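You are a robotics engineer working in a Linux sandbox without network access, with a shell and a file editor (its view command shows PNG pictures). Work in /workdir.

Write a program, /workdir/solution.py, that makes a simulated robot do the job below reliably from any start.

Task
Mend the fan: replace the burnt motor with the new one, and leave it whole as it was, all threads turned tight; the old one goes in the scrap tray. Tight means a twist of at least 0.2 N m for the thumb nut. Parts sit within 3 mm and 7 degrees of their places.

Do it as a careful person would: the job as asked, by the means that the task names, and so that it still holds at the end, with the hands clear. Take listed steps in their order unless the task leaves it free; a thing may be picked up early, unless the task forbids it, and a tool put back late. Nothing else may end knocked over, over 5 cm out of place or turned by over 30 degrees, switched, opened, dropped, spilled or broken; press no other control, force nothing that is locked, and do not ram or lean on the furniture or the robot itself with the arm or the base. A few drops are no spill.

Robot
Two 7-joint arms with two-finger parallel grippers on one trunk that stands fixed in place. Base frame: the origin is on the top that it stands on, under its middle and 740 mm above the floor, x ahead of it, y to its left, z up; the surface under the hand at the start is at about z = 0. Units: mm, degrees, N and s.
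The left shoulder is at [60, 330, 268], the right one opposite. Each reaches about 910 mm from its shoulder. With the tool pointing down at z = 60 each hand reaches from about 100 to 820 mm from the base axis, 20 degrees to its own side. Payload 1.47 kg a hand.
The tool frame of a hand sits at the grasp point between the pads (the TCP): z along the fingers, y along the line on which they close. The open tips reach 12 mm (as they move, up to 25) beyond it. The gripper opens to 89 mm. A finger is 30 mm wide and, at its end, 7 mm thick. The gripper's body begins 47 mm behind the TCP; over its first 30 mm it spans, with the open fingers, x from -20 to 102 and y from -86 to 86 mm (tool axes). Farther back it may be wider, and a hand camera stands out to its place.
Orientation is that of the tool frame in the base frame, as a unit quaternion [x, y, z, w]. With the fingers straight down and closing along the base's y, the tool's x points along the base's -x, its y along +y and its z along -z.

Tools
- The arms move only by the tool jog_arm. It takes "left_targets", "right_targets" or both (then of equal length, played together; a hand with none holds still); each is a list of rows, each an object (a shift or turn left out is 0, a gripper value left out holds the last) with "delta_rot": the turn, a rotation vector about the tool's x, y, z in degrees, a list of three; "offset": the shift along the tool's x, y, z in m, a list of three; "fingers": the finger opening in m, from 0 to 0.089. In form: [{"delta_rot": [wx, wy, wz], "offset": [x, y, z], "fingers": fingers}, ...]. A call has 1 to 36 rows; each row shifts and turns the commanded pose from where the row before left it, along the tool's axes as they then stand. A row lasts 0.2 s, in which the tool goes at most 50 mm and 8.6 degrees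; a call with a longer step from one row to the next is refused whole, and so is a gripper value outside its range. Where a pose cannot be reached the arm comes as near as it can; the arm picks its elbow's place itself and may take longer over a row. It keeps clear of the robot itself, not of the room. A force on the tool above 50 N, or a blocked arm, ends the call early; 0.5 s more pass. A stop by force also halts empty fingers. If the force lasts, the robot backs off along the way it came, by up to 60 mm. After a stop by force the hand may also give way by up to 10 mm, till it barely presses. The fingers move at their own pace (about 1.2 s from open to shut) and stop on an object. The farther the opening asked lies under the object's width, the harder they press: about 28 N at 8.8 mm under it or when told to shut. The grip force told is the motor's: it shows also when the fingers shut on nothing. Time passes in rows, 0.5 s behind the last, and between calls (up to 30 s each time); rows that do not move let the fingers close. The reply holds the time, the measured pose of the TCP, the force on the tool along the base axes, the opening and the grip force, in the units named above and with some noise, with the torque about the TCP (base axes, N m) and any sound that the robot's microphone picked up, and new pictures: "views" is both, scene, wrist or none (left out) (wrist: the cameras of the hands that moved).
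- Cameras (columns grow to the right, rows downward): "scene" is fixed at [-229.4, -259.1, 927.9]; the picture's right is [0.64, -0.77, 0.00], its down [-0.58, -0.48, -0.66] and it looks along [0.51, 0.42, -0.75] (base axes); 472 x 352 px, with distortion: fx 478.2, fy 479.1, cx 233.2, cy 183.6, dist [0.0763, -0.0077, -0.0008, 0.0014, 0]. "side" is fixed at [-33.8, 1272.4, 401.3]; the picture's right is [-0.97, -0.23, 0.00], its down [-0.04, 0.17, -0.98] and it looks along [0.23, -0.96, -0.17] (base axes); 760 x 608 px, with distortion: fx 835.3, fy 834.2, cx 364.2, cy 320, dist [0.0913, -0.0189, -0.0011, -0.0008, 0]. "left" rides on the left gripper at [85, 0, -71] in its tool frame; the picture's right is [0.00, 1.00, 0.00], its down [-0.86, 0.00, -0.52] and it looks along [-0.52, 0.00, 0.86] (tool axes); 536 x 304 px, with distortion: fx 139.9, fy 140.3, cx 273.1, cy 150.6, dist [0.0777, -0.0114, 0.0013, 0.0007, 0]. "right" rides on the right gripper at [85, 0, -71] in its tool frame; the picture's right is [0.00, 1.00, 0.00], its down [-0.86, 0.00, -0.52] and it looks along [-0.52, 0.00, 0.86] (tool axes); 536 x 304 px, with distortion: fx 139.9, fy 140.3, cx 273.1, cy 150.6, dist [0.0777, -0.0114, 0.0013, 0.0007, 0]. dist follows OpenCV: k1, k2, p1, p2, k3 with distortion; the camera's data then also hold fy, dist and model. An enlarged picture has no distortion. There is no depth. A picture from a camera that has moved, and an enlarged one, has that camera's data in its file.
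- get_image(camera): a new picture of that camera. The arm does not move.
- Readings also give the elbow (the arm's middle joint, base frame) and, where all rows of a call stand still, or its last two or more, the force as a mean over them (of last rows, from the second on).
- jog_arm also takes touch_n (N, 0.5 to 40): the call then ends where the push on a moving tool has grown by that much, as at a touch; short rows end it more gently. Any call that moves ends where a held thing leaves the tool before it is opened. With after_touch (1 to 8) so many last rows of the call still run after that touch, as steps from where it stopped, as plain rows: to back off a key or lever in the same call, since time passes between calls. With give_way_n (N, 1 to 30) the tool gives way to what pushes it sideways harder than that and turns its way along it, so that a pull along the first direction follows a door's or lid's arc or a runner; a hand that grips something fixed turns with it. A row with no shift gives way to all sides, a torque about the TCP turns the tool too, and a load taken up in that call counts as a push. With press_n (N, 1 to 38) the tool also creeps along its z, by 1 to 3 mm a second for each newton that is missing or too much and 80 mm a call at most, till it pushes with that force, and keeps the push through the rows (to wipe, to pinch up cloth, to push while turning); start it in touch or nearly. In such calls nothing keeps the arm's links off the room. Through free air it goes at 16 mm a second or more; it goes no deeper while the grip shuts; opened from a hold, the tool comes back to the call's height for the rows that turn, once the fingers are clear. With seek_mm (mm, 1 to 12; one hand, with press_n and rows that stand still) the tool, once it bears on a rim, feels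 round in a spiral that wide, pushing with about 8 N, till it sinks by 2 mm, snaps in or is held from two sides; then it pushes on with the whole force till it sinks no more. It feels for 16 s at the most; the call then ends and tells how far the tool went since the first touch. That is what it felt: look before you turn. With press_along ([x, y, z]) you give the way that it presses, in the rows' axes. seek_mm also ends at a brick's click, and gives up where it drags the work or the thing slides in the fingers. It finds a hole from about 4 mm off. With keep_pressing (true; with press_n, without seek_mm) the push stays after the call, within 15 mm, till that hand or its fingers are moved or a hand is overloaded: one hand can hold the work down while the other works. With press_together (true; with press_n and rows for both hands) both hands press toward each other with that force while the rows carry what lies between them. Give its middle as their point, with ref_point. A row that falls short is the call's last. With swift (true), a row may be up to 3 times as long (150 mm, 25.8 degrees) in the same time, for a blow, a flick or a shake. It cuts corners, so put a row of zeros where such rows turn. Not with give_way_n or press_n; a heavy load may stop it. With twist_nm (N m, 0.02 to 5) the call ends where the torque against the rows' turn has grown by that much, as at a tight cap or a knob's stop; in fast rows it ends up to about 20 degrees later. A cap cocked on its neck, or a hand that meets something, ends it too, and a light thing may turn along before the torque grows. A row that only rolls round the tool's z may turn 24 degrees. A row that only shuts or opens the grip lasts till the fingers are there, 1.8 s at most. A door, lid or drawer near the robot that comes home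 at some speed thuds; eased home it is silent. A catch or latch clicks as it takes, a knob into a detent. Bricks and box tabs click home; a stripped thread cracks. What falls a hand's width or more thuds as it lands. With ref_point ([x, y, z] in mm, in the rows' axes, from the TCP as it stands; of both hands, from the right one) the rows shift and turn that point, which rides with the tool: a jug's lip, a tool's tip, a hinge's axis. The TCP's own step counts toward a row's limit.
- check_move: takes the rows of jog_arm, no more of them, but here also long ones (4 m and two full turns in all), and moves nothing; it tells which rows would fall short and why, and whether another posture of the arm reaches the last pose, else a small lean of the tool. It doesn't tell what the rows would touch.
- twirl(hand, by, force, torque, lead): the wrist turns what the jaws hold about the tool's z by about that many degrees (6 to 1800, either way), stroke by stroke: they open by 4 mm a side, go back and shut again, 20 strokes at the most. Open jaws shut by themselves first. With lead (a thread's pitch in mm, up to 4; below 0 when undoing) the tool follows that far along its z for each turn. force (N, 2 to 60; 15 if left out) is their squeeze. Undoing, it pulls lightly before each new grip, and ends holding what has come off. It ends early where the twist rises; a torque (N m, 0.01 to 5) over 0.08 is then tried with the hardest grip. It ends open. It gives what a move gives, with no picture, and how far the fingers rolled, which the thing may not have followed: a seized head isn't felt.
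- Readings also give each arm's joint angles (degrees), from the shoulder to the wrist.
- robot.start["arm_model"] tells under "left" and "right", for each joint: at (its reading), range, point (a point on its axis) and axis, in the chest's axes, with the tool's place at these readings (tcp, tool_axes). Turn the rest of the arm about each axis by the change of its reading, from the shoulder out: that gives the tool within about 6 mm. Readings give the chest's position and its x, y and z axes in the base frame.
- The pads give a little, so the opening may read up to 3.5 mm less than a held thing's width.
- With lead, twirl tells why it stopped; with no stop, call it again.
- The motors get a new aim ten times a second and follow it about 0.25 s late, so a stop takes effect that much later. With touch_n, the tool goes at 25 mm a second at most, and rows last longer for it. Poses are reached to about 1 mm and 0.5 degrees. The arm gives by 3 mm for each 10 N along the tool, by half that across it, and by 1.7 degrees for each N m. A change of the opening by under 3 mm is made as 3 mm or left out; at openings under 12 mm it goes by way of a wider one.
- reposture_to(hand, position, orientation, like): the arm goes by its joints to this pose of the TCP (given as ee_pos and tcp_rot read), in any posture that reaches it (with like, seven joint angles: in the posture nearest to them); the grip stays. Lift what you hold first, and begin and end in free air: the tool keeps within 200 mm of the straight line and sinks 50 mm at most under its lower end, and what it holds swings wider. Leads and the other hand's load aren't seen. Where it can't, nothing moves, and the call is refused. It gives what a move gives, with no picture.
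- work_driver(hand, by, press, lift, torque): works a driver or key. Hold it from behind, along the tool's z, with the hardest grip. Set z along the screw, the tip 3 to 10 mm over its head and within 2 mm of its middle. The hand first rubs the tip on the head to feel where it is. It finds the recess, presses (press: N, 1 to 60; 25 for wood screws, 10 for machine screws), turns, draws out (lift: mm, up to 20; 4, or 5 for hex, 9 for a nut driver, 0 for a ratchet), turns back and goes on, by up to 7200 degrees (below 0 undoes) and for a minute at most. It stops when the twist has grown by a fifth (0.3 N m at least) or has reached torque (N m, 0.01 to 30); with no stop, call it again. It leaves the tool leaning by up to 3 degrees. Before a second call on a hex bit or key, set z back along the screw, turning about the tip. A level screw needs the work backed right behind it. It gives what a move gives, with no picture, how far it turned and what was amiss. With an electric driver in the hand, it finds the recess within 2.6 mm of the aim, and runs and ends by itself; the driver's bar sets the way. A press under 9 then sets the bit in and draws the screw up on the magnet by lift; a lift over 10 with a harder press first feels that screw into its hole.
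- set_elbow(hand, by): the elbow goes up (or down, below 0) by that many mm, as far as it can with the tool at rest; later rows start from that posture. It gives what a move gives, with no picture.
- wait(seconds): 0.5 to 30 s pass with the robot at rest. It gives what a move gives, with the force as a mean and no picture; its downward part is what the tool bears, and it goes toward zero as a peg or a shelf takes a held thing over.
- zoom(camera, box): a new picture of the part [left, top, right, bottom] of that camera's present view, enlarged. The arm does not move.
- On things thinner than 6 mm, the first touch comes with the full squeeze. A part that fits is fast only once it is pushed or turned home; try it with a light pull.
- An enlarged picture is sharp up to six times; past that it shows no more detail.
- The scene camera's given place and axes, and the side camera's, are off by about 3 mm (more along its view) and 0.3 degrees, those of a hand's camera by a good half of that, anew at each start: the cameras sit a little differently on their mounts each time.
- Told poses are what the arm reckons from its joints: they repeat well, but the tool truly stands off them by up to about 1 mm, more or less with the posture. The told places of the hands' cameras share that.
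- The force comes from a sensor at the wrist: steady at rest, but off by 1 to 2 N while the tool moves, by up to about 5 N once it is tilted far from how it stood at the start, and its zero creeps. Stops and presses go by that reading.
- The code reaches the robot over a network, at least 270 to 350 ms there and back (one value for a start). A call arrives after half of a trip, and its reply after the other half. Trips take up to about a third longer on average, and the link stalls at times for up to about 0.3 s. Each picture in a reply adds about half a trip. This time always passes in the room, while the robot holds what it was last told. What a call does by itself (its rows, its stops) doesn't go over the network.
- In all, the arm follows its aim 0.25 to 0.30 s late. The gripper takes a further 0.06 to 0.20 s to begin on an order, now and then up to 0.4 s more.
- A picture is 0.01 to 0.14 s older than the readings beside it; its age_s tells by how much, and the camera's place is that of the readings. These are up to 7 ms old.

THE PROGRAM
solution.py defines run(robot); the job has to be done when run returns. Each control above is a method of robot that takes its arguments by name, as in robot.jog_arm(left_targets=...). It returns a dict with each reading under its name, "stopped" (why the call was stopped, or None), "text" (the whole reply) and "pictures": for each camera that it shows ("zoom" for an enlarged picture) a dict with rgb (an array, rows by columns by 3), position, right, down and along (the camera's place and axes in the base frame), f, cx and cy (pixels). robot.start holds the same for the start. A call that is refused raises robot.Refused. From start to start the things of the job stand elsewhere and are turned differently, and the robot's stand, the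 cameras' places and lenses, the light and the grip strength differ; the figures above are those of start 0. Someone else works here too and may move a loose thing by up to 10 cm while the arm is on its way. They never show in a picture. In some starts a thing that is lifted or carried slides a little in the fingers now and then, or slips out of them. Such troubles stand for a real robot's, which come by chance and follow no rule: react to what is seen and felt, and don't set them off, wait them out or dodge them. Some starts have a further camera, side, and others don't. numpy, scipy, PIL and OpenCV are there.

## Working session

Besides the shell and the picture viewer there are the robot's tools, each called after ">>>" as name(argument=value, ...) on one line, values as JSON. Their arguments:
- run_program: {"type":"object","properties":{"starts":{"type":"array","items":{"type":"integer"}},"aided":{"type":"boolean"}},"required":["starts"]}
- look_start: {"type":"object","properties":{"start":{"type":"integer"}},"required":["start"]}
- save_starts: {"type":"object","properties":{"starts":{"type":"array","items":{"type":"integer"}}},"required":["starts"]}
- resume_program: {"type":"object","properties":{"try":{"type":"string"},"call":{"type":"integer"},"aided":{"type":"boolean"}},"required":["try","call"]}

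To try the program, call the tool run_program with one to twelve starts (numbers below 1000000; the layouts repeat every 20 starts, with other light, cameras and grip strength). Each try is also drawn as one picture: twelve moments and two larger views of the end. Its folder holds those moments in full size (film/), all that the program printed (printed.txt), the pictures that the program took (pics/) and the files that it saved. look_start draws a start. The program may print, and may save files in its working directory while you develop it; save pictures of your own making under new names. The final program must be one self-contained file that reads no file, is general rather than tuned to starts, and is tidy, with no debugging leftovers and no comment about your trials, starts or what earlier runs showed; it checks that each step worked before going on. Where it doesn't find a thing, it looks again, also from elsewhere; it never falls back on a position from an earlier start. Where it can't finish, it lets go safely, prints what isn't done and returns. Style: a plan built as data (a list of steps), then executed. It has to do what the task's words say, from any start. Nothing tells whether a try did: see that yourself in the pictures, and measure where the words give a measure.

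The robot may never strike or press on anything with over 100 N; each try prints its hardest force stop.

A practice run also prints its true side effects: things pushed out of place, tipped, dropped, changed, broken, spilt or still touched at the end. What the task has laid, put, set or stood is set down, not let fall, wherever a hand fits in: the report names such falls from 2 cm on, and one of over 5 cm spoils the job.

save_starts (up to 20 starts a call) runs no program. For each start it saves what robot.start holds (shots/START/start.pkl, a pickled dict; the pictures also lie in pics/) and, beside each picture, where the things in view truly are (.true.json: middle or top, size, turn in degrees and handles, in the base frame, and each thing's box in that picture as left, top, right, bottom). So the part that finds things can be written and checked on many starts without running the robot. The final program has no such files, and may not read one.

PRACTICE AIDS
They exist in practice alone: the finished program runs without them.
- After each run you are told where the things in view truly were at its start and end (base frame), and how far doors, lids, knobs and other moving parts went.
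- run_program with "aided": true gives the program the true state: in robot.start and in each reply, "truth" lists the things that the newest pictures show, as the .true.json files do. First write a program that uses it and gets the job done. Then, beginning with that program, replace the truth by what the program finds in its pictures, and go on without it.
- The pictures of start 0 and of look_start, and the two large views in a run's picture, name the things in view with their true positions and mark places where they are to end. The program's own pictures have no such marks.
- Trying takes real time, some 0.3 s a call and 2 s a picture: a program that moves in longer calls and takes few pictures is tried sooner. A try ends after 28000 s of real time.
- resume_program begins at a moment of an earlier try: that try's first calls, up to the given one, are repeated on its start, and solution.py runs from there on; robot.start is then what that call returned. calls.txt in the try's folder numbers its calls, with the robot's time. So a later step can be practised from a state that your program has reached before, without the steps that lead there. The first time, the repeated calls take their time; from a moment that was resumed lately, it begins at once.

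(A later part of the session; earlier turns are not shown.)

```bash
cd /workdir && cat src/e_room.py
```

```text
# ------------------------------------------------------------------------------------ planning

HOVER = 205     # the TCP's height at which a hand and its load pass over the fan
HIGH = 380      # and over the leaflet
DETOUR = 25     # the cost of having to put a part down and take it again
first = itemgetter(0)

# Ways for shut fingers to bear on the frame's plate from the side, below the guard: the place (x, y) on the
# plate, the hand's swing away from straight out, and its tilt.
HOLDS = [(42, 68, -15, 55), (42, 72, -30, 63), (42, 66, 15, 55), (36, 68, 0, -38), (40, 73, 15, -38)]


def above(pose):
    return pose.at_height(max(HOVER, pose.t[2]))


def drawn(tool, distance):
    """A tool pose drawn back upwards, as straight up as the gap between the fingers leads."""
    closing = tool.R[:, 1]
    return tool.shifted(distance * unit([0, 0, 1] - closing[2] * closing))


class Room:
    """What stands round the arms, and the choice of postures and ways that keep clear of it."""

    def __init__(self, arms, things):
        self.arms, self.things = arms, things
        self.low, self.high = np.array([-600.0, -500, 0]), np.array([630.0, 500, 2000])     # no wall within these
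        self.failures = []          # (arm, tool pose) that have not worked in the present step

    def other(self, arm):
        return self.arms[arm is self.arms[0]]

    def note(self, thing, pose):
        """Keep a thing's pose; the parts in the fan go with its frame."""
        thing.pose = pose
        for part in self.things.values():
            if part.place == "fan" and self.things["frame"].pose:
                part.pose = self.seat(part)

    def seat(self, part):
        return self.things["frame"].pose * part.seat

    def bodies(self, *but):
        return [(thing.shape, thing.pose) for thing in self.things.values()
                if thing.pose and thing.place not in ("hand", "lost") and thing not in but]

    def station(self, arm):
        """The joints and the pose in which an arm waits while the other one works."""
        return arm.station or self.rest_station(arm)

    def rest_station(self, arm):
        """Out of the other arm's way: as far aside as the wall allows, with the shoulder's bulge to the rear."""
        end = self.high[1] if arm.outward > 0 else -self.low[1]
        aside = np.degrees(np.arcsin(np.clip((end - abs(arm.shoulder[1]) - 150) / 470, 0, 0.6)))
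        joints = np.array([100, 0, -100 - aside, 90, 0, 90, 50])
        return joints, arm.tool_poses(joints[None])[0]

    def obstacles(self, arm, *but):
        hand = self.station(self.other(arm))[1]
        return self.bodies(*but) + [(MAST, Pose()), (COLUMNS, Pose()), (gripper(0), hand), (WRIST, hand)]

    def elbow_room(self, arm, joints, beside):
        """How many mm each posture has to spare towards the walls, the table, the mast, the leaflet,
        the arm's own shoulder, the other arm, whose joints are beside, and whatever it has bumped into."""
        balls, radii, hand, leaflet = arm.skeleton(joints), arm.RADII, arm.HAND, self.things["leaflet"].pose
        walls = np.minimum(balls - self.low, self.high - balls) - radii[:, None]
        room = np.minimum(MAST.distance(balls) - radii, walls[..., 2])
        if leaflet:
            room = np.minimum(room, LEAFLET.distance(leaflet.inverse(balls)) - radii)
        own = (np.linalg.norm(balls[:, :, None] - balls[:, None, :4], axis=3).min(2) - radii - radii[0])[:, hand]
        apart = np.linalg.norm(balls[:, :, None] - self.other(arm).skeleton(beside[None])[0], axis=3)
        apart = (apart - radii - radii[:, None])[:, ~np.outer(hand, hand)]
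        bumps = 6 * np.abs(joints[:, None] - arm.bumps)[..., :6].max(2)
        return np.hstack([walls[..., :2].min(2) - 10, room[:, ~hand] - 10, own, apart - 22, bumps - 80]).min(1)

    def strain(self, arm, joints):
        """How awkward each posture is; infinite where it must not be taken."""
        slack = arm.slack(joints)
        spare = self.elbow_room(arm, joints, self.station(self.other(arm))[0])
        cost = 5 * (ramp(-slack, -25, -5) ** 2).sum(1) + 4 * ramp(-spare, -40, 0) ** 2 + (joints[:, 2] / 50) ** 2
        return np.where((slack.min(1) < 5) | (spare < 0), np.inf, cost)

    def postures(self, arm, poses):
        """Postures for the last of some poses that a hand passes through, and the strain of that way."""
        joints = arm.postures(poses[0])
        costs = np.zeros(len(joints))
        for pose in poses if len(joints) else ():
            joints, reached = arm.solve(joints, pose)
            costs = np.where(reached, costs + 2 * self.strain(arm, joints) / len(poses), np.inf)
        return joints, costs

    def cost(self, arm, poses, opening, but=None):
        """How ill it suits an arm to work at the first of these poses, coming by way of the others."""
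        cost = sum(20.0 for failed, pose in self.failures if failed is arm
                   and np.linalg.norm(pose.t - poses[0].t) + np.linalg.norm(pose.turn_to(poses[0])) < 15)
        obstacles = self.obstacles(arm, but)
        for pose in poses:
            hand = [(gripper(round(opening)), pose), (WRIST, pose)]
            gaps = np.array([gap(hand, [obstacle]) for obstacle in obstacles])
            if gaps.min() < (1.5 if pose.t[2] < poses[0].t[2] + 30 else 6):
                return np.inf
            cost += 16 * ((1 - gaps / 25) ** 2).sum() / max(len(poses), 2)
        return cost + self.postures(arm, poses)[1].min(initial=np.inf)

    def way(self, part, place, grip):
        """The poses that a hand takes with a part at some place; the last is the one above, where it arrives."""
        tool = grip.tool(place)
        rolls = (part.sweep, -part.sweep) if part.sweep and np.linalg.norm(place.t - self.seat(part).t) < 1 else ()
        return [tool, *(tool * upright(yaw=roll) for roll in rolls),
                *(drawn(tool, distance) for distance in (20, 45) if grip.makeshift), above(drawn(tool, 45))]

    def best_place(self, part, places, arm, grip, for_later=False):
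        """The (cost, place) at which an arm best holds a part; the places come in order of liking.
        A part that is left there for later should also be easy to fetch."""
        best = (np.inf, None)
        for rank, place in enumerate(places):
            if rank / 20 + 4 < best[0]:
                cost = (rank / 20 + np.linalg.norm(place.t - arm.shoulder) / 300
                        + self.cost(arm, self.way(part, place, grip), grip.opening, part))
                if for_later and cost < best[0]:
                    left = replace(part, pose=place, place="table")
                    cost += np.clip(self.best_grip(left, [self.seat(part)])[0] - 20, 0, 2 * DETOUR)
                best = min(best, (cost, place), key=first)
        return best

    def best_grip(self, part, onward=(), arms=None):
        """The (cost, arm, grip) with which a part is best taken and brought to one of the onward places."""
        options = [(1.5 * DETOUR * grip.makeshift + grip.short / 2 + part.rests(grip)[0].lean / 3 + grip.width / 12
                    + (180 - grip.tool(part.pose).lean) / 5 + bool(arm.station), arm, grip)
                   for grip in part.grips() for arm in arms or self.arms]
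        best = (np.inf, None, None)
        for cost, arm, grip in sorted(options, key=first):
            if cost + 1 < best[0]:
                cost += self.best_place(part, [part.pose], arm, grip)[0]
                if cost < best[0] and onward and not grip.makeshift:
                    cost += min(DETOUR, self.best_place(part, onward, arm, grip)[0])
                best = min(best, (cost, arm, grip), key=first)
        return best

    def best_hold(self, part):
        """The arm that best holds the frame's plate down while the other pulls a part, and the poses
        of its way there in the frame's axes."""
        frame, holds = self.things["frame"], []
        for (x, y, swing, tilt), mirror, side in product(HOLDS, (-1, 1), range(0, 360, 90)):
            out = upright(yaw=mirror * swing)([0, 1, 0])
            tool = hand_down([mirror * x, y, 6], mirror * swing - 90 * np.sign(tilt), tilt)
            tool = tool * Pose([15 * np.sign(tilt), 0, -24])
            way = [upright(yaw=side) * tool.shifted(out * far).raised(up) for far, up in ((0, 0), (42, 36), (48, 170))]
            poses = [frame.pose * pose for pose in way]
            if poses[-1].t[0] > frame.pose.t[0] - 100:      # not from between the fan and the trunk
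                holds += [(self.cost(arm, poses, 0, frame) + max(0, y - 68), arm, way) for arm in self.arms]
        best = (np.inf,)
        for cost, arm, way in sorted(holds, key=first):
            if cost + 3 < best[0]:
                joints, costs = self.postures(arm, [frame.pose * pose for pose in way + way[:1]])
                station, arm.station = arm.station, (joints[costs.argmin()], frame.pose * way[0])
                cost += self.best_grip(part, arms=[self.other(arm)])[0]
                arm.station, best = station, min(best, (cost, arm, way), key=first)
        if best[0] == np.inf:
            raise Trouble("no hand can hold the fan down")
        return best[1:]

    # Travel

    def is_clear(self, arm, start, end, ends):
        """Whether the arm can go evenly by its joints from one posture to another.  Next to one of
        the ends of its whole route, the way may be as tight as it is there."""
        joints = np.linspace(start, end, int(np.abs((end - start) / [4, 4, 4, 4, 8, 8, 12]).max()) + 3)
        other, given = self.other(arm), [k for k in (0, -1) if np.allclose(joints[k], ends[k])]
        poses, spare = arm.tool_poses(joints), self.elbow_room(arm, joints, other.joints)
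        heights, leans = np.array([(pose.t[2], pose.lean) for pose in poses]).T
        if (spare.min() < spare[given].min(initial=0) - 3 or heights.min() < min(heights[[0, -1]]) - 40
                or arm.load and leans.min() < min(135, *leans[[0, -1]] - 10)):
            return False
        obstacles = self.bodies() + [(MAST, Pose()), (COLUMNS, Pose())] + other.bodies(other.pose)
        least = min((gap(arm.bodies(poses[k]), obstacles, 20) for k in given), default=20) - 3
        return all(gap(arm.bodies(pose), obstacles) > least for pose in poses)

    def routes(self, arm, end):
        """Clear chains of postures from the present one to end: direct, lifted, or by some detour."""
        start = arm.joints
        ends = np.array([start, end])
        low = arm.tool_poses(ends)
        high = [pose.at_height(max(pose.t[2], HIGH)) for pose in low]
        up, down = (arm.solve(joints[None], pose)[0][0] for joints, pose in zip(ends, high))
        halfway = []
        for (a, b), joints in ((low, ends.mean(0)[None]), (high, (up + down)[None] / 2)):
            halfway.append(arm.solve(joints, Pose((a.t + b.t) / 2, arm.tool_poses(joints)[0].R))[0][0])
        detours = np.random.default_rng(0).normal(size=(200, 7)) * [40, 25, 20, 20, 25, 10, 0]
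        detours = (up + down) / 2 + detours * np.linspace(0.3, 1.5, 200)[:, None]
        up, down = ([via] * bool(arm.slack(via[None]).min() > 0 and self.is_clear(arm, *leg, ends))
                    for via, leg in ((up, (start, up)), (down, (down, end))))
        for vias in ([], halfway[:1], up, down, up + down, *(up + [via] + down for via in (halfway[1], *detours))):
            stops = [start, *vias, end]
            legs = list(zip(stops, stops[1:]))
            longest_first = sorted(legs, key=lambda leg: -np.ptp(leg, 0).max())
            if (all(arm.slack(via[None]).min() > 0 for via in vias)
                    and all(self.is_clear(arm, a, b, ends) for a, b in longest_first)):
                yield np.vstack([np.linspace(a, b, int(np.abs(b - a)[:6].max() / 75) + 2)[1:] for a, b in legs])

    def take_posture(self, arm, end, pose):
        """Bring an arm into a posture with this tool pose, and tell whether there was a way."""
        for attempt in range(4):
            steps = next(islice(self.routes(arm, end), attempt * attempt, None), None)
            if steps is None:
                break
            steps = steps[np.r_[np.abs(np.diff(steps, axis=0)).max(1) > 2, True]]
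            with suppress(Refused):
                for goal, joints in zip(arm.tool_poses(steps)[:-1] + [pose], steps):
                    arm.swing(goal, joints)
                return True
        return False

    def go(self, arm, *poses):
        """Bring a hand through free air to the last of these poses, in a posture that suits them all."""
        joints, costs = self.postures(arm, poses)
        costs = costs + np.abs(joints - arm.joints)[:, :6].sum(1) / 200
        choices = np.argsort(costs)[:min(4, np.isfinite(costs).sum())]
        if not any(self.take_posture(arm, joints[choice], poses[-1]) for choice in choices):
            raise Trouble(f"the {arm.side} arm has no clear way")

    def travel(self, arm, *poses):
        """The same, after putting the other arm out of the way."""
        self.rest(self.other(arm))
        self.go(arm, *poses)

    def rest(self, arm):
        """Put an arm out of the way; if it is hemmed in, the other one goes first."""
        for mover in (arm, self.other(arm), arm):
            if not mover.station and self.take_posture(mover, *self.rest_station(mover)):
                mover.station = mover.joints, mover.pose
            if arm.station:
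                return
        raise Trouble(f"the {arm.side} arm has no clear way to its rest")
```

```bash
cd /workdir && head -c 29000 src/f_job.py
```

```text
# ------------------------------------------------------------------------------------- finding

TABLE = (-100, -800), (700, 900)
# Where the left hand's camera overlooks the table, as (x, y, z, yaw); the right one's places lie opposite.
LOOKOUTS = [(425, 370, HIGH, 10), (420, 200, HIGH, 0), (300, 400, 300, 30), (400, 60, 320, 90), (330, 250, 300, 150)]


class Finder:
    """Finds things with the hand cameras and notes their poses in the room."""

    def __init__(self, room):
        self.room, self.frame, self.leaflet = room, room.things["frame"], room.things["leaflet"]
        self.chart = None           # of the whole table, from the last survey

    def covers(self, arm, *but):
        """The bodies that may hide something from a hand's camera."""
        return self.room.bodies(self.leaflet, *but) + arm.bodies(arm.pose)[2:]

    def confirm(self, arm, thing, guess, play=8.0):
        """Look closely at where a thing is thought to stand, and note its pose if it is there."""
        shape = thing.shape
        view = arm.look(guess(shape.points), margin=play + 6)
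        turn = min(np.degrees(play / shape.radius), 12) * (shape.period > 1)
        pose, score = fit([view], shape, guess, [play, play, 0, 0, 0, turn], self.covers(arm, thing))
        if score < 0.45 or (thing.place != "tray" and not arm.load and likeness(view, shape, pose) < 0.1):
            return False
        self.room.note(thing, pose)
        return True

    def candidates(self, chart, thing):
        """The poses in which a chart may show a thing standing on the mat."""
        for score, guess in chart.search(thing.shape):
            taken = any(np.linalg.norm(pose.t - guess.t) < 0.4 * shape.radius + 5 and pose.t[2] < 3
                        for shape, pose in self.room.bodies(thing))
            if score > 0.1 and not taken:
                before = thing.pose.yaw if thing.pose else guess.yaw
                yield upright(*guess.t, before + wrap(guess.yaw - before, thing.shape.period))

    def search(self, arms, chart, thing):
        """Try the likeliest places for a thing on a chart, with the nearest camera first."""
        for guess in self.candidates(chart, thing):
            if thing is self.leaflet:
                self.room.note(thing, guess)
                return True
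            if any(self.confirm(arm, thing, guess, 12)
                   for arm in sorted(arms, key=lambda arm: np.linalg.norm(arm.pose.t - guess.t))):
                return True
        return False

    def overviews(self):
        """Charts of the whole table, seen from more and more places."""
        arms, views = [arm for arm in self.room.arms if not arm.way_back], []
        for rank, (x, y, z, yaw) in enumerate(LOOKOUTS):
            for arm in arms:
                lookout = hand_down([x, arm.outward * y, z if self.leaflet.pose else HIGH], arm.outward * yaw)
                with suppress(Trouble):
                    (self.room.travel if rank else self.room.go)(arm, lookout)
                if rank or arm is arms[-1]:
                    views += [each.look() for each in ([arm] if rank else arms)]
                    self.note_walls(Chart(views, *TABLE, 3))
                    self.chart = Chart(views[:], np.maximum(TABLE[0], self.room.low[:2]), self.room.high[:2], 3)
                    yield self.chart

    def survey(self, missing):
        """Look over the table till these things are found."""
        for chart in self.overviews():
            missing = [thing for thing in missing if not self.search(self.room.arms, chart, thing)]
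            if not missing:
                return
        raise Missing(f"the {missing[0].name} is not to be found")

    def note_walls(self, chart):
        """There is no wall above the mat, as far as it reaches in one piece from before the robot."""
        _, patches = cv2.connectedComponents(cv2.morphologyEx(np.uint8(chart.layer("mat", 0) > 0.8), cv2.MORPH_OPEN,
                                                              np.ones((5, 5))))
        mat = (patches > 0) & np.isin(patches, patches[np.linalg.norm(chart.grid, axis=2) < 400])
        xs, ys = chart.grid[mat.sum(1) > 30, 0, 0], chart.grid[0, mat.sum(0) > 30, 1]
        if len(xs) and len(ys):
            self.room.low[1] = min(self.room.low[1], ys.min())
            self.room.high = np.maximum(self.room.high, [xs.max(), ys.max(), 0])

    def check(self, arm, thing):
        """Look at a thing once more.  If it is not where it was, ask for a new start."""
        before = thing.pose
        if self.confirm(arm, thing, before):
            return
        near = before.t[:2] - 170, before.t[:2] + 170
        if thing.handlings:
            thing.place = "lost"
        elif not self.search([arm], Chart([arm.look(before(thing.shape.points), margin=120)], *near, 2), thing):
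            arm.move(above(arm.aim))
            self.survey([thing])
        raise Moved(f"the {thing.name} is not where it was")

    def watch(self, arm):
        """Check on those things round a hand in whose place its camera now shows bare mat."""
        view, near = arm.look(), 110 + arm.load.shape.radius
        for thing in self.room.things.values():
            if (thing.place == "table" and thing is not self.leaflet
                    and np.linalg.norm((thing.pose.t - arm.pose.t)[:2]) < near + thing.shape.radius):
                body = thing.pose(np.vstack([points for name, points in thing.shape.colours.items() if name != "mat"]))
                if view.sample(view.colour("mat"), view.project(body)[None]).mean() > 0.8:
                    self.check(arm, thing)

    def bare_places(self, arm, rest):
        """Poses in which an arm's load would rest free on the mat, the handiest first."""
        chart, points = self.chart, rest(arm.load.shape.points[::3])
        bare = np.uint8(chart.layer("mat", 0) > 0.5)
        for body, pose in self.room.bodies():
            cells = (pose(body.points)[:, :2] - chart.low) / chart.cell
            cv2.fillConvexPoly(bare, cv2.convexHull(np.int32(cells[:, ::-1]).copy()), 0)
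        free = distance_transform_edt(bare) * chart.cell
        spots = chart.grid[::7, ::7][free[::7, ::7] > (45 if rest.lean < 1 else 80)]
        reach = np.linalg.norm(spots - arm.shoulder[:2], axis=1)
        awkward = np.abs(reach - np.clip(reach, 290, 520)) + 2 * np.maximum(0, 150 - spots[:, 0])
        spots = spots[np.argsort(np.linalg.norm(spots - self.frame.pose.t[:2], axis=1) + 3 * awkward)]
        places = (upright(*spot, 0, yaw) for spot in spots for yaw in range(0, 360, 45))
        return list(islice((place * rest for place in places if chart.lookup(free, place(points)).min() > 33), 400))

    def check_grip(self, arm):
        """See whether the load has slid in the fingers, and if so, how it lies now."""
        part, held = arm.load, arm.pose * arm.grip.pose
        if part.soft:
            return
        views = [arm.look(held(part.shape.points), margin=8)]
        twist = 2 * (part.shape.period > 1)
        _, snug_score = fit(views, part.shape, held, [1, 0.7, 1, 0.5, 1, twist], axes=arm.pose.R)
        slid, slid_score = fit(views, part.shape, held, [6, 0.7, 8, 0.5, 12, twist], axes=arm.pose.R)
        change = np.linalg.norm(slid(part.shape.points) - held(part.shape.points), axis=1).mean()
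        if max(snug_score, slid_score) < 0.4 or arm.opening < arm.grip.width - 5:
            arm.grip.makeshift = True
        elif slid_score > snug_score + 0.05 and change > 2:
            arm.grip.pose = arm.pose.inverse * slid

    def sits(self, arm, part):
        """Whether the camera shows a part in its place in the fan."""
        self.check(arm, self.frame)
        seat, covers = self.room.seat(part), self.covers(arm, part)
        views = [arm.look(seat(part.shape.points), margin=10)]
        twist = 3 * (part.shape.period > 1)
        _, seated = fit(views, part.shape, seat, [1, 1, 0.5, 0.5, 0.5, twist], covers)
        _, astray = fit(views, part.shape, seat.raised(5), [3, 3, 7, 6, 6, 2 * twist], covers)
        return seated > max(0.55, astray - 0.12)

    # Parts that have fallen

    def viewpoints(self, point):
        """The arm that best looks at a point, and two poses for it that show the point from different sides."""
        covers, choices = self.room.bodies(self.leaflet) + [(MAST, Pose()), (COLUMNS, Pose())], []
        near = point + circle(8, 8, count=6)
        for arm in self.room.arms:
            poses = [hand_down([*point[:2], HOVER], yaw) * Pose([x, y, 0]) for yaw in range(0, 360, 30)
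                     for x, y in ((0, 0), (70, 0), (20, -110), (20, 110))]
            eyes = np.array([(pose * arm.lens_tool.inverse)(arm.lens.eye) for pose in poses])
            hidden = [np.any([body.hides(at.inverse(near), at.inverse(eye)) for body, at in covers], 0) for eye in eyes]
            costs = (np.array([self.room.cost(arm, [pose], arm.opening) for pose in poses]) + 20 * np.mean(hidden, 1)
                     + np.linalg.norm(eyes - point, axis=1) / 25 + 2 * bool(arm.station) + 10 * bool(arm.load))
            pairs = costs + costs[:, None] + np.maximum(0, 160 - np.linalg.norm(eyes - eyes[:, None], axis=2)) / 4
            choices.append((pairs.min(), arm, [poses[k] for k in np.unravel_index(pairs.argmin(), pairs.shape)]))
        cost, arm, poses = min(choices, key=first)
        return arm, sorted(poses, key=lambda pose: np.linalg.norm(arm.pose.turn_to(pose))) if cost < np.inf else []

    def look_round(self, point, margin):
        arm, poses = self.viewpoints(point)
        views = []
        for pose in poses:
            self.room.travel(arm, pose)
            views.append(arm.look(point + [[0, 0, -20], [0, 0, 20]], margin))
        return views

    def leads(self, part):
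        """Poses near which a lost part may lie: first round where it was last, then on the whole table."""
        last, falling = part.pose, part.falling
        middle = last(part.shape.middle)
        near = Chart(self.look_round(middle * [1, 1, 0], 170), middle[:2] - 200, middle[:2] + 200, 2)
        known = self.room.bodies(self.leaflet) + [(MAST, Pose()), (COLUMNS, Pose())]
        for chart in chain([near] * bool(near.views), self.overviews()):
            if falling.colour:
                points = (point for score, point in chart.patches(falling.colour) if score > 0.1
                          and min(body.distance(pose.inverse(point)) for body, pose in known) > 3)
                yield from (Pose(point - falling.mark) for point in islice(points, 2))
            yield from islice(self.candidates(chart, part), 1)
            yield self.landing(part, last.at_height(0))

    def landing(self, part, pose):
        """The lowest pose at which a part has room among the known things, from about this one upwards."""
        pose = pose.raised(max(-part.shape.lowest(pose), -part.shape.size))
        bodies = self.room.bodies(self.leaflet)
        while gap([(part.shape, pose)], bodies, 1) < 0.01:
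            pose = pose.raised(1.5)
        return pose

    def guesses(self, part, lead):
        """Lists of the ways in which a part may lie near a lead, each with the play to allow it: first
        in its seat or as it would lie on level ground, then at random, as it might lean on something."""
        shape, mark, seat = part.shape, lead(part.falling.mark), self.room.seat(part)
        twist, likely = 13 * (shape.period > 1), []
        if np.linalg.norm((mark - seat(part.falling.mark))[:2]) < 40:
            for yaw, lift in product(range(0, shape.period, 24), (0, 6)):
                likely.append((seat.raised(lift) * upright(yaw=wrap(yaw, shape.period)), [3, 3, 3, 4, 4, twist]))
        for turn in part.falling.turns:
            aslant = bool(sum(turn) % 180)
            for yaw in range(0, 360 if aslant else shape.period, 24):
                pose = upright(*mark, lead.yaw + yaw) * Pose(R=spin(*turn)) * Pose(np.negative(part.falling.mark))
                likely.append((self.landing(part, pose), [10, 10, 2, 10, 10, max(twist, 13 * aslant)]))
        yield likely
        changes = np.random.default_rng(0).normal(size=(200, 6)) * np.linspace(0, 1, 200)[:, None] ** 0.5
        for some in np.split(changes * [35, 35, 0, 25, 25, 40], 10) if twist else ():
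            yield [(self.landing(part, moved(lead, change, mark).at_height(0)), [12, 12, 8, 12, 12, twist])
                   for change in some]

    def examine(self, part, lead):
        """Look closely at a lead, and if the part is there, note how it lies."""
        shape, covers = part.shape, self.room.bodies(self.leaflet)
        views = self.look_round(lead(part.falling.mark), 1.5 * shape.size + 20)
        best = (0.0, None, 0.0)
        for guesses in self.guesses(part, lead) if views else ():
            for pose, score in (fit(views, shape, guess, play, covers) for guess, play in guesses):
                if shape.lowest(pose) > -4:
                    best = max(best, ((agreement(views, shape, pose, covers) - 0.58).sum(), pose, score), key=first)
            if best[2] > 0.75:
                break
        if best[1]:
            self.note_fallen(part, best[1])
        return bool(best[1])

    def note_fallen(self, part, pose):
        shape, off = part.shape, self.room.seat(part).inverse * pose
        in_tray = (np.abs(self.room.things["tray"].pose.inverse(pose(shape.points))) < [62, 73, 90]).all()
        if shape.period == 1:
            pose = leaning(pose.t, pose.heading, pose.lean)
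        if (np.linalg.norm(off.t[:2]) < 3 and off.t[2] < (THREAD + 3 if part.sweep else 2) and off.lean < 7
                and abs(wrap(off.yaw, shape.period)) < 6):
            part.place = "fan"
        elif in_tray and shape is BURNT_MOTOR:
            part.place = "tray"
        elif pose.lean < 8 and pose.t[2] < 2.5:
            part.place, pose = "table", upright(*pose.t[:2], 0, pose.yaw)
        else:
            part.place = "astray"
        self.room.note(part, pose)

    def hunt(self, part):
        """Find a part that has fallen or been moved, however it lies."""
        tried = []
        for lead in self.leads(part):
            if all(np.linalg.norm(lead.t - other.t) > 7 for other in tried):
                if self.examine(part, lead):
                    return
                tried.append(lead)
        raise Missing(f"the {part.name} is not to be found")


# ------------------------------------------------------------------------------------- threads

class Strokes:
    """A hand that stands round a thumb nut and turns it by strokes; sense is 1 to do it up, -1 to undo it."""

    def __init__(self, arm, nut, sense):
        self.arm, self.nut, self.sense = arm, nut, sense
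        self.middle, self.idle_twist = arm.aim, arm.twist

    @property
    def rolled(self):
        return self.sense * self.middle.turn_to(self.arm.aim)[2]

    def open_at(self, rolled):
        self.arm.set_fingers(self.arm.grip.opening)
        self.arm.move(self.arm.aim * upright(yaw=self.sense * (rolled - self.rolled)), turn=22)

    def regrip(self, bear_down=0.0):
        """Take the nut anew, and press on it with that force so that the fan does not turn along."""
        arm, give = self.arm, bear_down * self.arm.GIVE[2]
        self.open_at(-self.nut.sweep)
        if give:
            arm.move(arm.aim.raised(give))
        self.idle_twist = arm.twist
        arm.set_fingers(0)
        if not arm.holds:
            self.nut.place = "lost"
            raise Trouble(f"the fingers missed the {self.nut.name}")
        if give:
            arm.move(arm.aim.raised(-give), step=1.5)

    def turn(self, angle, pace, twist=None):
        """Turn the nut by that angle at the most, at pace degrees a row; tells whether the twist was felt."""
        if not self.arm.holds or self.rolled > self.nut.sweep - 2:
            self.regrip()
        before = self.rolled
        angle = min(angle, self.nut.sweep - before)
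        felt = self.arm.move(self.arm.aim * upright(yaw=self.sense * angle), turn=pace, twist=twist)
        self.nut.turns += self.sense * (self.rolled - before) / 360
        return felt

    def undo(self):
        """Turn the nut till it is past the end of its thread.  It is eased wherever it turns hard."""
        hard = True
        for _ in range(4 * THREAD + 10):
            if self.nut.turns < -0.3:
                return self.open_at(0)
            if hard:
                self.regrip(bear_down=12)
                self.turn(40, 2)
                self.regrip()
            hard = self.turn(180, 8, twist=0.15)
        raise Trouble(f"the {self.nut.name} will not turn")

    def run_down(self):
        """Turn the nut till it bears, and tell whether that is at the far end of its thread."""
        while not self.turn(180, 8 if self.nut.turns < THREAD - 1 else 4, twist=0.1):
            if self.nut.turns > THREAD + 2:
                self.nut.turns = THREAD
                return False
        return self.nut.turns > THREAD - 1

    def tighten(self):
        """Turn on in small steps till the twist is half as much again as what counts as tight, or the
        fingers have slid round on the nut.  It must have been well over what counts."""
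        most = 0.0
        for step in range(36):
            if step % 9 == 0:
                self.regrip(bear_down=12)
            self.turn(4, 2.1)
            most = max(most, self.arm.twist - self.idle_twist)
            if most > 1.5 * TIGHT:
                break
        self.nut.turns = THREAD
        self.arm.set_fingers(self.arm.grip.opening)
        if most < 1.2 * TIGHT:
            raise Trouble(f"the {self.nut.name} does not get tight")


# ----------------------------------------------------------------------------------------- job

class Job:
    """The steps of the plan.  Each goes on from the state it finds, so it can be begun again."""

    def __init__(self, robot):
        link = Link(robot)
        self.arms = [Arm(link, side) for side in ("left", "right")]
        self.things = list_things()
        self.frame = self.things["frame"]
        self.room = Room(self.arms, self.things)
        self.finder = Finder(self.room)
        self.working = None         # the arm that is at work, and the tool pose it is making for

    @property
    def carrier(self):
        return next((arm for arm in self.arms if arm.load), None)

    # Getting to know the table and the fan

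    def survey(self, *things):
        for arm in self.arms:
            arm.move(arm.aim.at_height(max(HIGH, arm.aim.t[2])))
        self.finder.survey(things)

    def calibrate(self, frame):
        """Learn how each camera sits on its hand, by looking at the fan from two sides."""
        for arm in self.arms:
            poses = [hand_down(frame.pose([0, 0, HOVER + 25]), yaw) for yaw in range(0, 360, 15)]
            costs = np.array([self.room.cost(arm, [pose], arm.opening) for pose in poses])
            best = np.argmin(costs + np.roll(costs, -12))
            views = []
            for pose in (poses[best], poses[(best + 12) % 24]):
                self.room.travel(arm, pose)
                self.finder.check(arm, frame)
                views.append(arm.look(frame.pose(FRAME.points), margin=8))
            arm.mount, pose = calibrate(views, FRAME, frame.pose)
            self.room.note(frame, pose)

    def look_into_fan(self):
        """A close view of the fan from above, and the arm that took it."""
        options = [(self.room.cost(arm, [pose], arm.opening) + 3 * bool(arm.station), arm, pose) for arm in self.arms
                   for pose in (hand_down(self.frame.pose([0, 0, HOVER]), yaw) for yaw in range(0, 360, 30))]
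        _, arm, pose = min(options, key=first)
        self.working = arm, pose
        self.room.travel(arm, pose)
        self.finder.check(arm, self.frame)
        return [arm.look(self.frame.pose(circle(70, 55)), margin=8)], arm

    def note_yaw(self, part):
        """See how a part is turned in the fan."""
        views, arm = self.look_into_fan()
        covers = self.finder.covers(arm, part)
        fits = [fit(views, part.shape, part.pose * upright(yaw=yaw), [1, 1, 0, 0, 0, 8], covers)
                for yaw in range(0, part.shape.period, 12)]
        pose, score = max(fits, key=itemgetter(1))
        if score < 0.4:
            raise Trouble(f"the {part.name} is not seen in the fan")
        part.seat = upright(*part.seat.t, pose.yaw - self.frame.pose.yaw)
        self.room.note(self.frame, self.frame.pose)

    def note_layout(self, *parts):
        """The frame looks the same from its four sides; the parts in it tell which is which."""
        views, _ = self.look_into_fan()
        scores = {}
        for turn in range(0, 360, 90):
            bodies = [(part.shape, self.frame.pose * upright(yaw=turn) * part.seat) for part in parts]
            scores[turn] = np.mean([fit(views, *body, [1, 1, 0, 0, 0, 1], [b for b in bodies if b is not body])[1]
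                                    for body in bodies])
        turn = max(scores, key=scores.get)
        if scores[turn] < 0.5:
            raise Trouble("the parts in the fan are not seen")
        for name in ("wheel", "guard"):
            self.things[name].seat = upright(yaw=-turn) * self.things[name].seat
        self.room.note(self.frame, self.frame.pose * upright(yaw=turn))

    # Taking hold and letting go

    def reach(self, part, places=(), arms=None):
        """Bring an open hand round a part, in a grip that also suits the places it will go to."""
        _, arm, grip = self.room.best_grip(part, places, arms)
        if arm is None:
            part.place = "fan" if part.place == "fan" else "lost"
            raise Trouble(f"no hand can get at the {part.name}")
        self.working, arm.grip = (arm, grip.tool(part.pose)), grip
        if grip.makeshift and part.place == "table":
            looker, poses = self.finder.viewpoints(part.pose(part.shape.middle))
            for pose in poses[:1]:
                self.room.travel(looker, pose)
                self.finder.check(looker, part)
        self.room.travel(arm, *self.room.way(part, part.pose, grip))
        arm.set_fingers(grip.opening)
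        if not arm.can_move(grip.tool(part.pose)):
            raise Trouble(f"the {arm.side} hand cannot go down to the {part.name}")
        if part.place == "fan":
            self.finder.check(arm, self.frame)
        elif not grip.makeshift:
            self.finder.check(arm, part)
            arm.settle(grip.tool(part.pose).at_height(125))
            self.finder.check(arm, part)
        tool = grip.tool(part.pose)
        arm.settle(drawn(tool, 45 if grip.makeshift else min(part.shape.high[2] + 10, 75)))
        if arm.move(tool, step=4, touch=6):
            if arm.pose.t[2] > tool.t[2] + 2.5:
                part.place = "lost"
                raise Trouble(f"the fingers met something on their way to the {part.name}")
            tool = tool.at_height(arm.pose.t[2] + 1)
        arm.settle(tool)
        return arm

    def grasp(self, arm, part):
        held = arm.grip.pose
        arm.grip.pose = held.shifted((arm.pose.inverse(part.pose.t) - held.t) * [1, 0, 1])
        arm.set_fingers(0)
        arm.load, part.place = (part, "hand") if arm.holds else (None, "lost")
        if not arm.load:
            raise Trouble(f"the fingers missed the {part.name}")

    def release(self, arm, place):
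        part, arm.load = arm.load, None
        part.place = place
        self.room.note(part, arm.pose * arm.grip.pose)
        arm.set_fingers(arm.grip.opening)

    def rise(self, arm):
        """Go up to the height of travel; as long as the hand is among things, stop at any touch."""
        if arm.pose.t[2] < HOVER - 3:
            if arm.move(drawn(arm.aim, np.clip(140 - arm.pose.t[2], 12, 45)), step=4, touch=12):
                raise Trouble(f"the {arm.side} hand is caught")
            arm.move(above(arm.aim), step=20)

    def pick_up(self, part, places=()):
        arm = self.reach(part, places)
        self.grasp(arm, part)
        self.rise(arm)

    def carry(self, places):
        """Bring the load above the best of these places."""
        arm = self.carrier
        _, place = self.room.best_place(arm.load, places, arm, arm.grip)
        if place is None:
            raise Trouble(f"the {arm.load.name} cannot be brought to its place")
        self.working = arm, arm.grip.tool(place)
        self.room.travel(arm, *self.room.way(arm.load, place, arm.grip))
        return arm, place

    def lower(self, arm, place, where):
        """Set the load down from above place, by touch."""
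        part = arm.load
        if not arm.grip.makeshift:
            self.finder.check_grip(arm)
        tool = arm.grip.tool(place)
        if not arm.can_move(tool):
            raise Trouble(f"the {arm.side} hand cannot go down there")
        arm.move(tool.raised(45), step=25)
        touched = arm.move(tool.raised(12), step=5, touch=4) or arm.move(tool.raised(-8), step=1.5, touch=2.5)
        if not touched or arm.pose.t[2] > tool.t[2] + (25 if arm.grip.makeshift else 11):
            raise Trouble(f"the {part.name} did not come to stand")
        self.release(arm, "lost" if arm.grip.makeshift else where)
        part.pose = place
        self.rise(arm)
        if part.place == where:
            self.finder.check(arm, part)

    def park(self, part):
        """Put the part that is in the hand down on the mat, as near to upright as the grip allows."""
        arm = self.carrier
        places = (self.room.best_place(part, self.finder.bare_places(arm, rest), arm, arm.grip, rest.lean < 1)[1]
                  for rest in part.rests(arm.grip) or [Pose()])
        _, place = self.carry(list(islice(filter(None, places), 1)))
        self.finder.watch(arm)
        self.lower(arm, place, "table")

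    def recover(self, part):
        """Find a part that is lost, and get one that lies or is held anyhow to stand on the mat."""
        for _ in range(6):
            if part.place == "lost":
                self.finder.hunt(part)
            if part.place == "astray":
                self.pick_up(part)
            if part.place != "hand" or not self.carrier.grip.makeshift:
                return
            self.park(part)
        raise Trouble(f"the {part.name} will not stand")

    def fetch(self, part, places):
        """Get a part into a hand, in a grip that suits one of these places.  Where it stands
        awkwardly for that, it is first put down somewhere else."""
        for _ in range(3):
            if part.place == "table":
                self.pick_up(part, places)
            arm = self.carrier
            if not arm.grip.makeshift and self.room.best_place(part, places, arm, arm.grip)[1]:
                return
            self.park(part)
            self.recover(part)
        raise Trouble(f"no grip suits the {part.name}")

    def hold_down(self, part):
        """Hold the frame down with one hand, so that the other can pull a part off."""
        arm, way = self.room.best_hold(part)
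        self.working = arm, self.frame.pose * way[0]
        self.room.travel(arm, *(self.frame.pose * pose for pose in way))
        arm.set_fingers(0)
        self.finder.check(arm, self.frame)
        tool, *way = (self.frame.pose * pose for pose in way)
        arm.move(way[0], step=25)
        arm.way_back = [tool.raised(10), *way]
        if (arm.move(tool.raised(8), step=5, touch=5) or not arm.move(tool.raised(-5), step=1.5, touch=3)
                or abs(arm.pose.t[2] - tool.t[2]) > 5):
            raise Trouble("the fingers did not come to bear on the frame")
        arm.push(np.array([0, 0, 35.0]))
        arm.station = arm.joints, arm.pose
        return arm

    def end_hold(self, arm):
        way, arm.way_back = arm.way_back, []
        for pose, step in zip(way, (4, 15, 30)):
            arm.move(pose, step=step)

    # Taking the fan apart

    def pull(self, part, places=()):
        """Draw a part straight up out of the fan."""
        holder = self.hold_down(part) if part.tight else None
        arm = self.reach(part, places, [self.room.other(holder)] if holder else None)
        self.grasp(arm, part)
        if holder:
            arm.move(arm.aim.raised(22), step=1.5)
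        elif arm.move(arm.aim.raised(part.lead), step=2.5, touch=9):
            arm.push(np.zeros(3))
            self.release(arm, "fan")
            part.tight = True
            raise Trouble(f"the {part.name} sits tight")
        self.rise(arm)
        if holder:
            self.end_hold(holder)

    def take_off(self, part):
        if part.place == "fan":
            self.pull(part)
        if part.place == "hand":
            self.park(part)
        self.recover(part)

    def lift_off(self, arm, nut):
        """Undo the nut that a hand stands round, and lift it off its stud."""
        if nut.turns < 1:       # one that has only just met its thread jams, unless it is first turned on a little
            nut.turns, strokes = max(nut.turns
```

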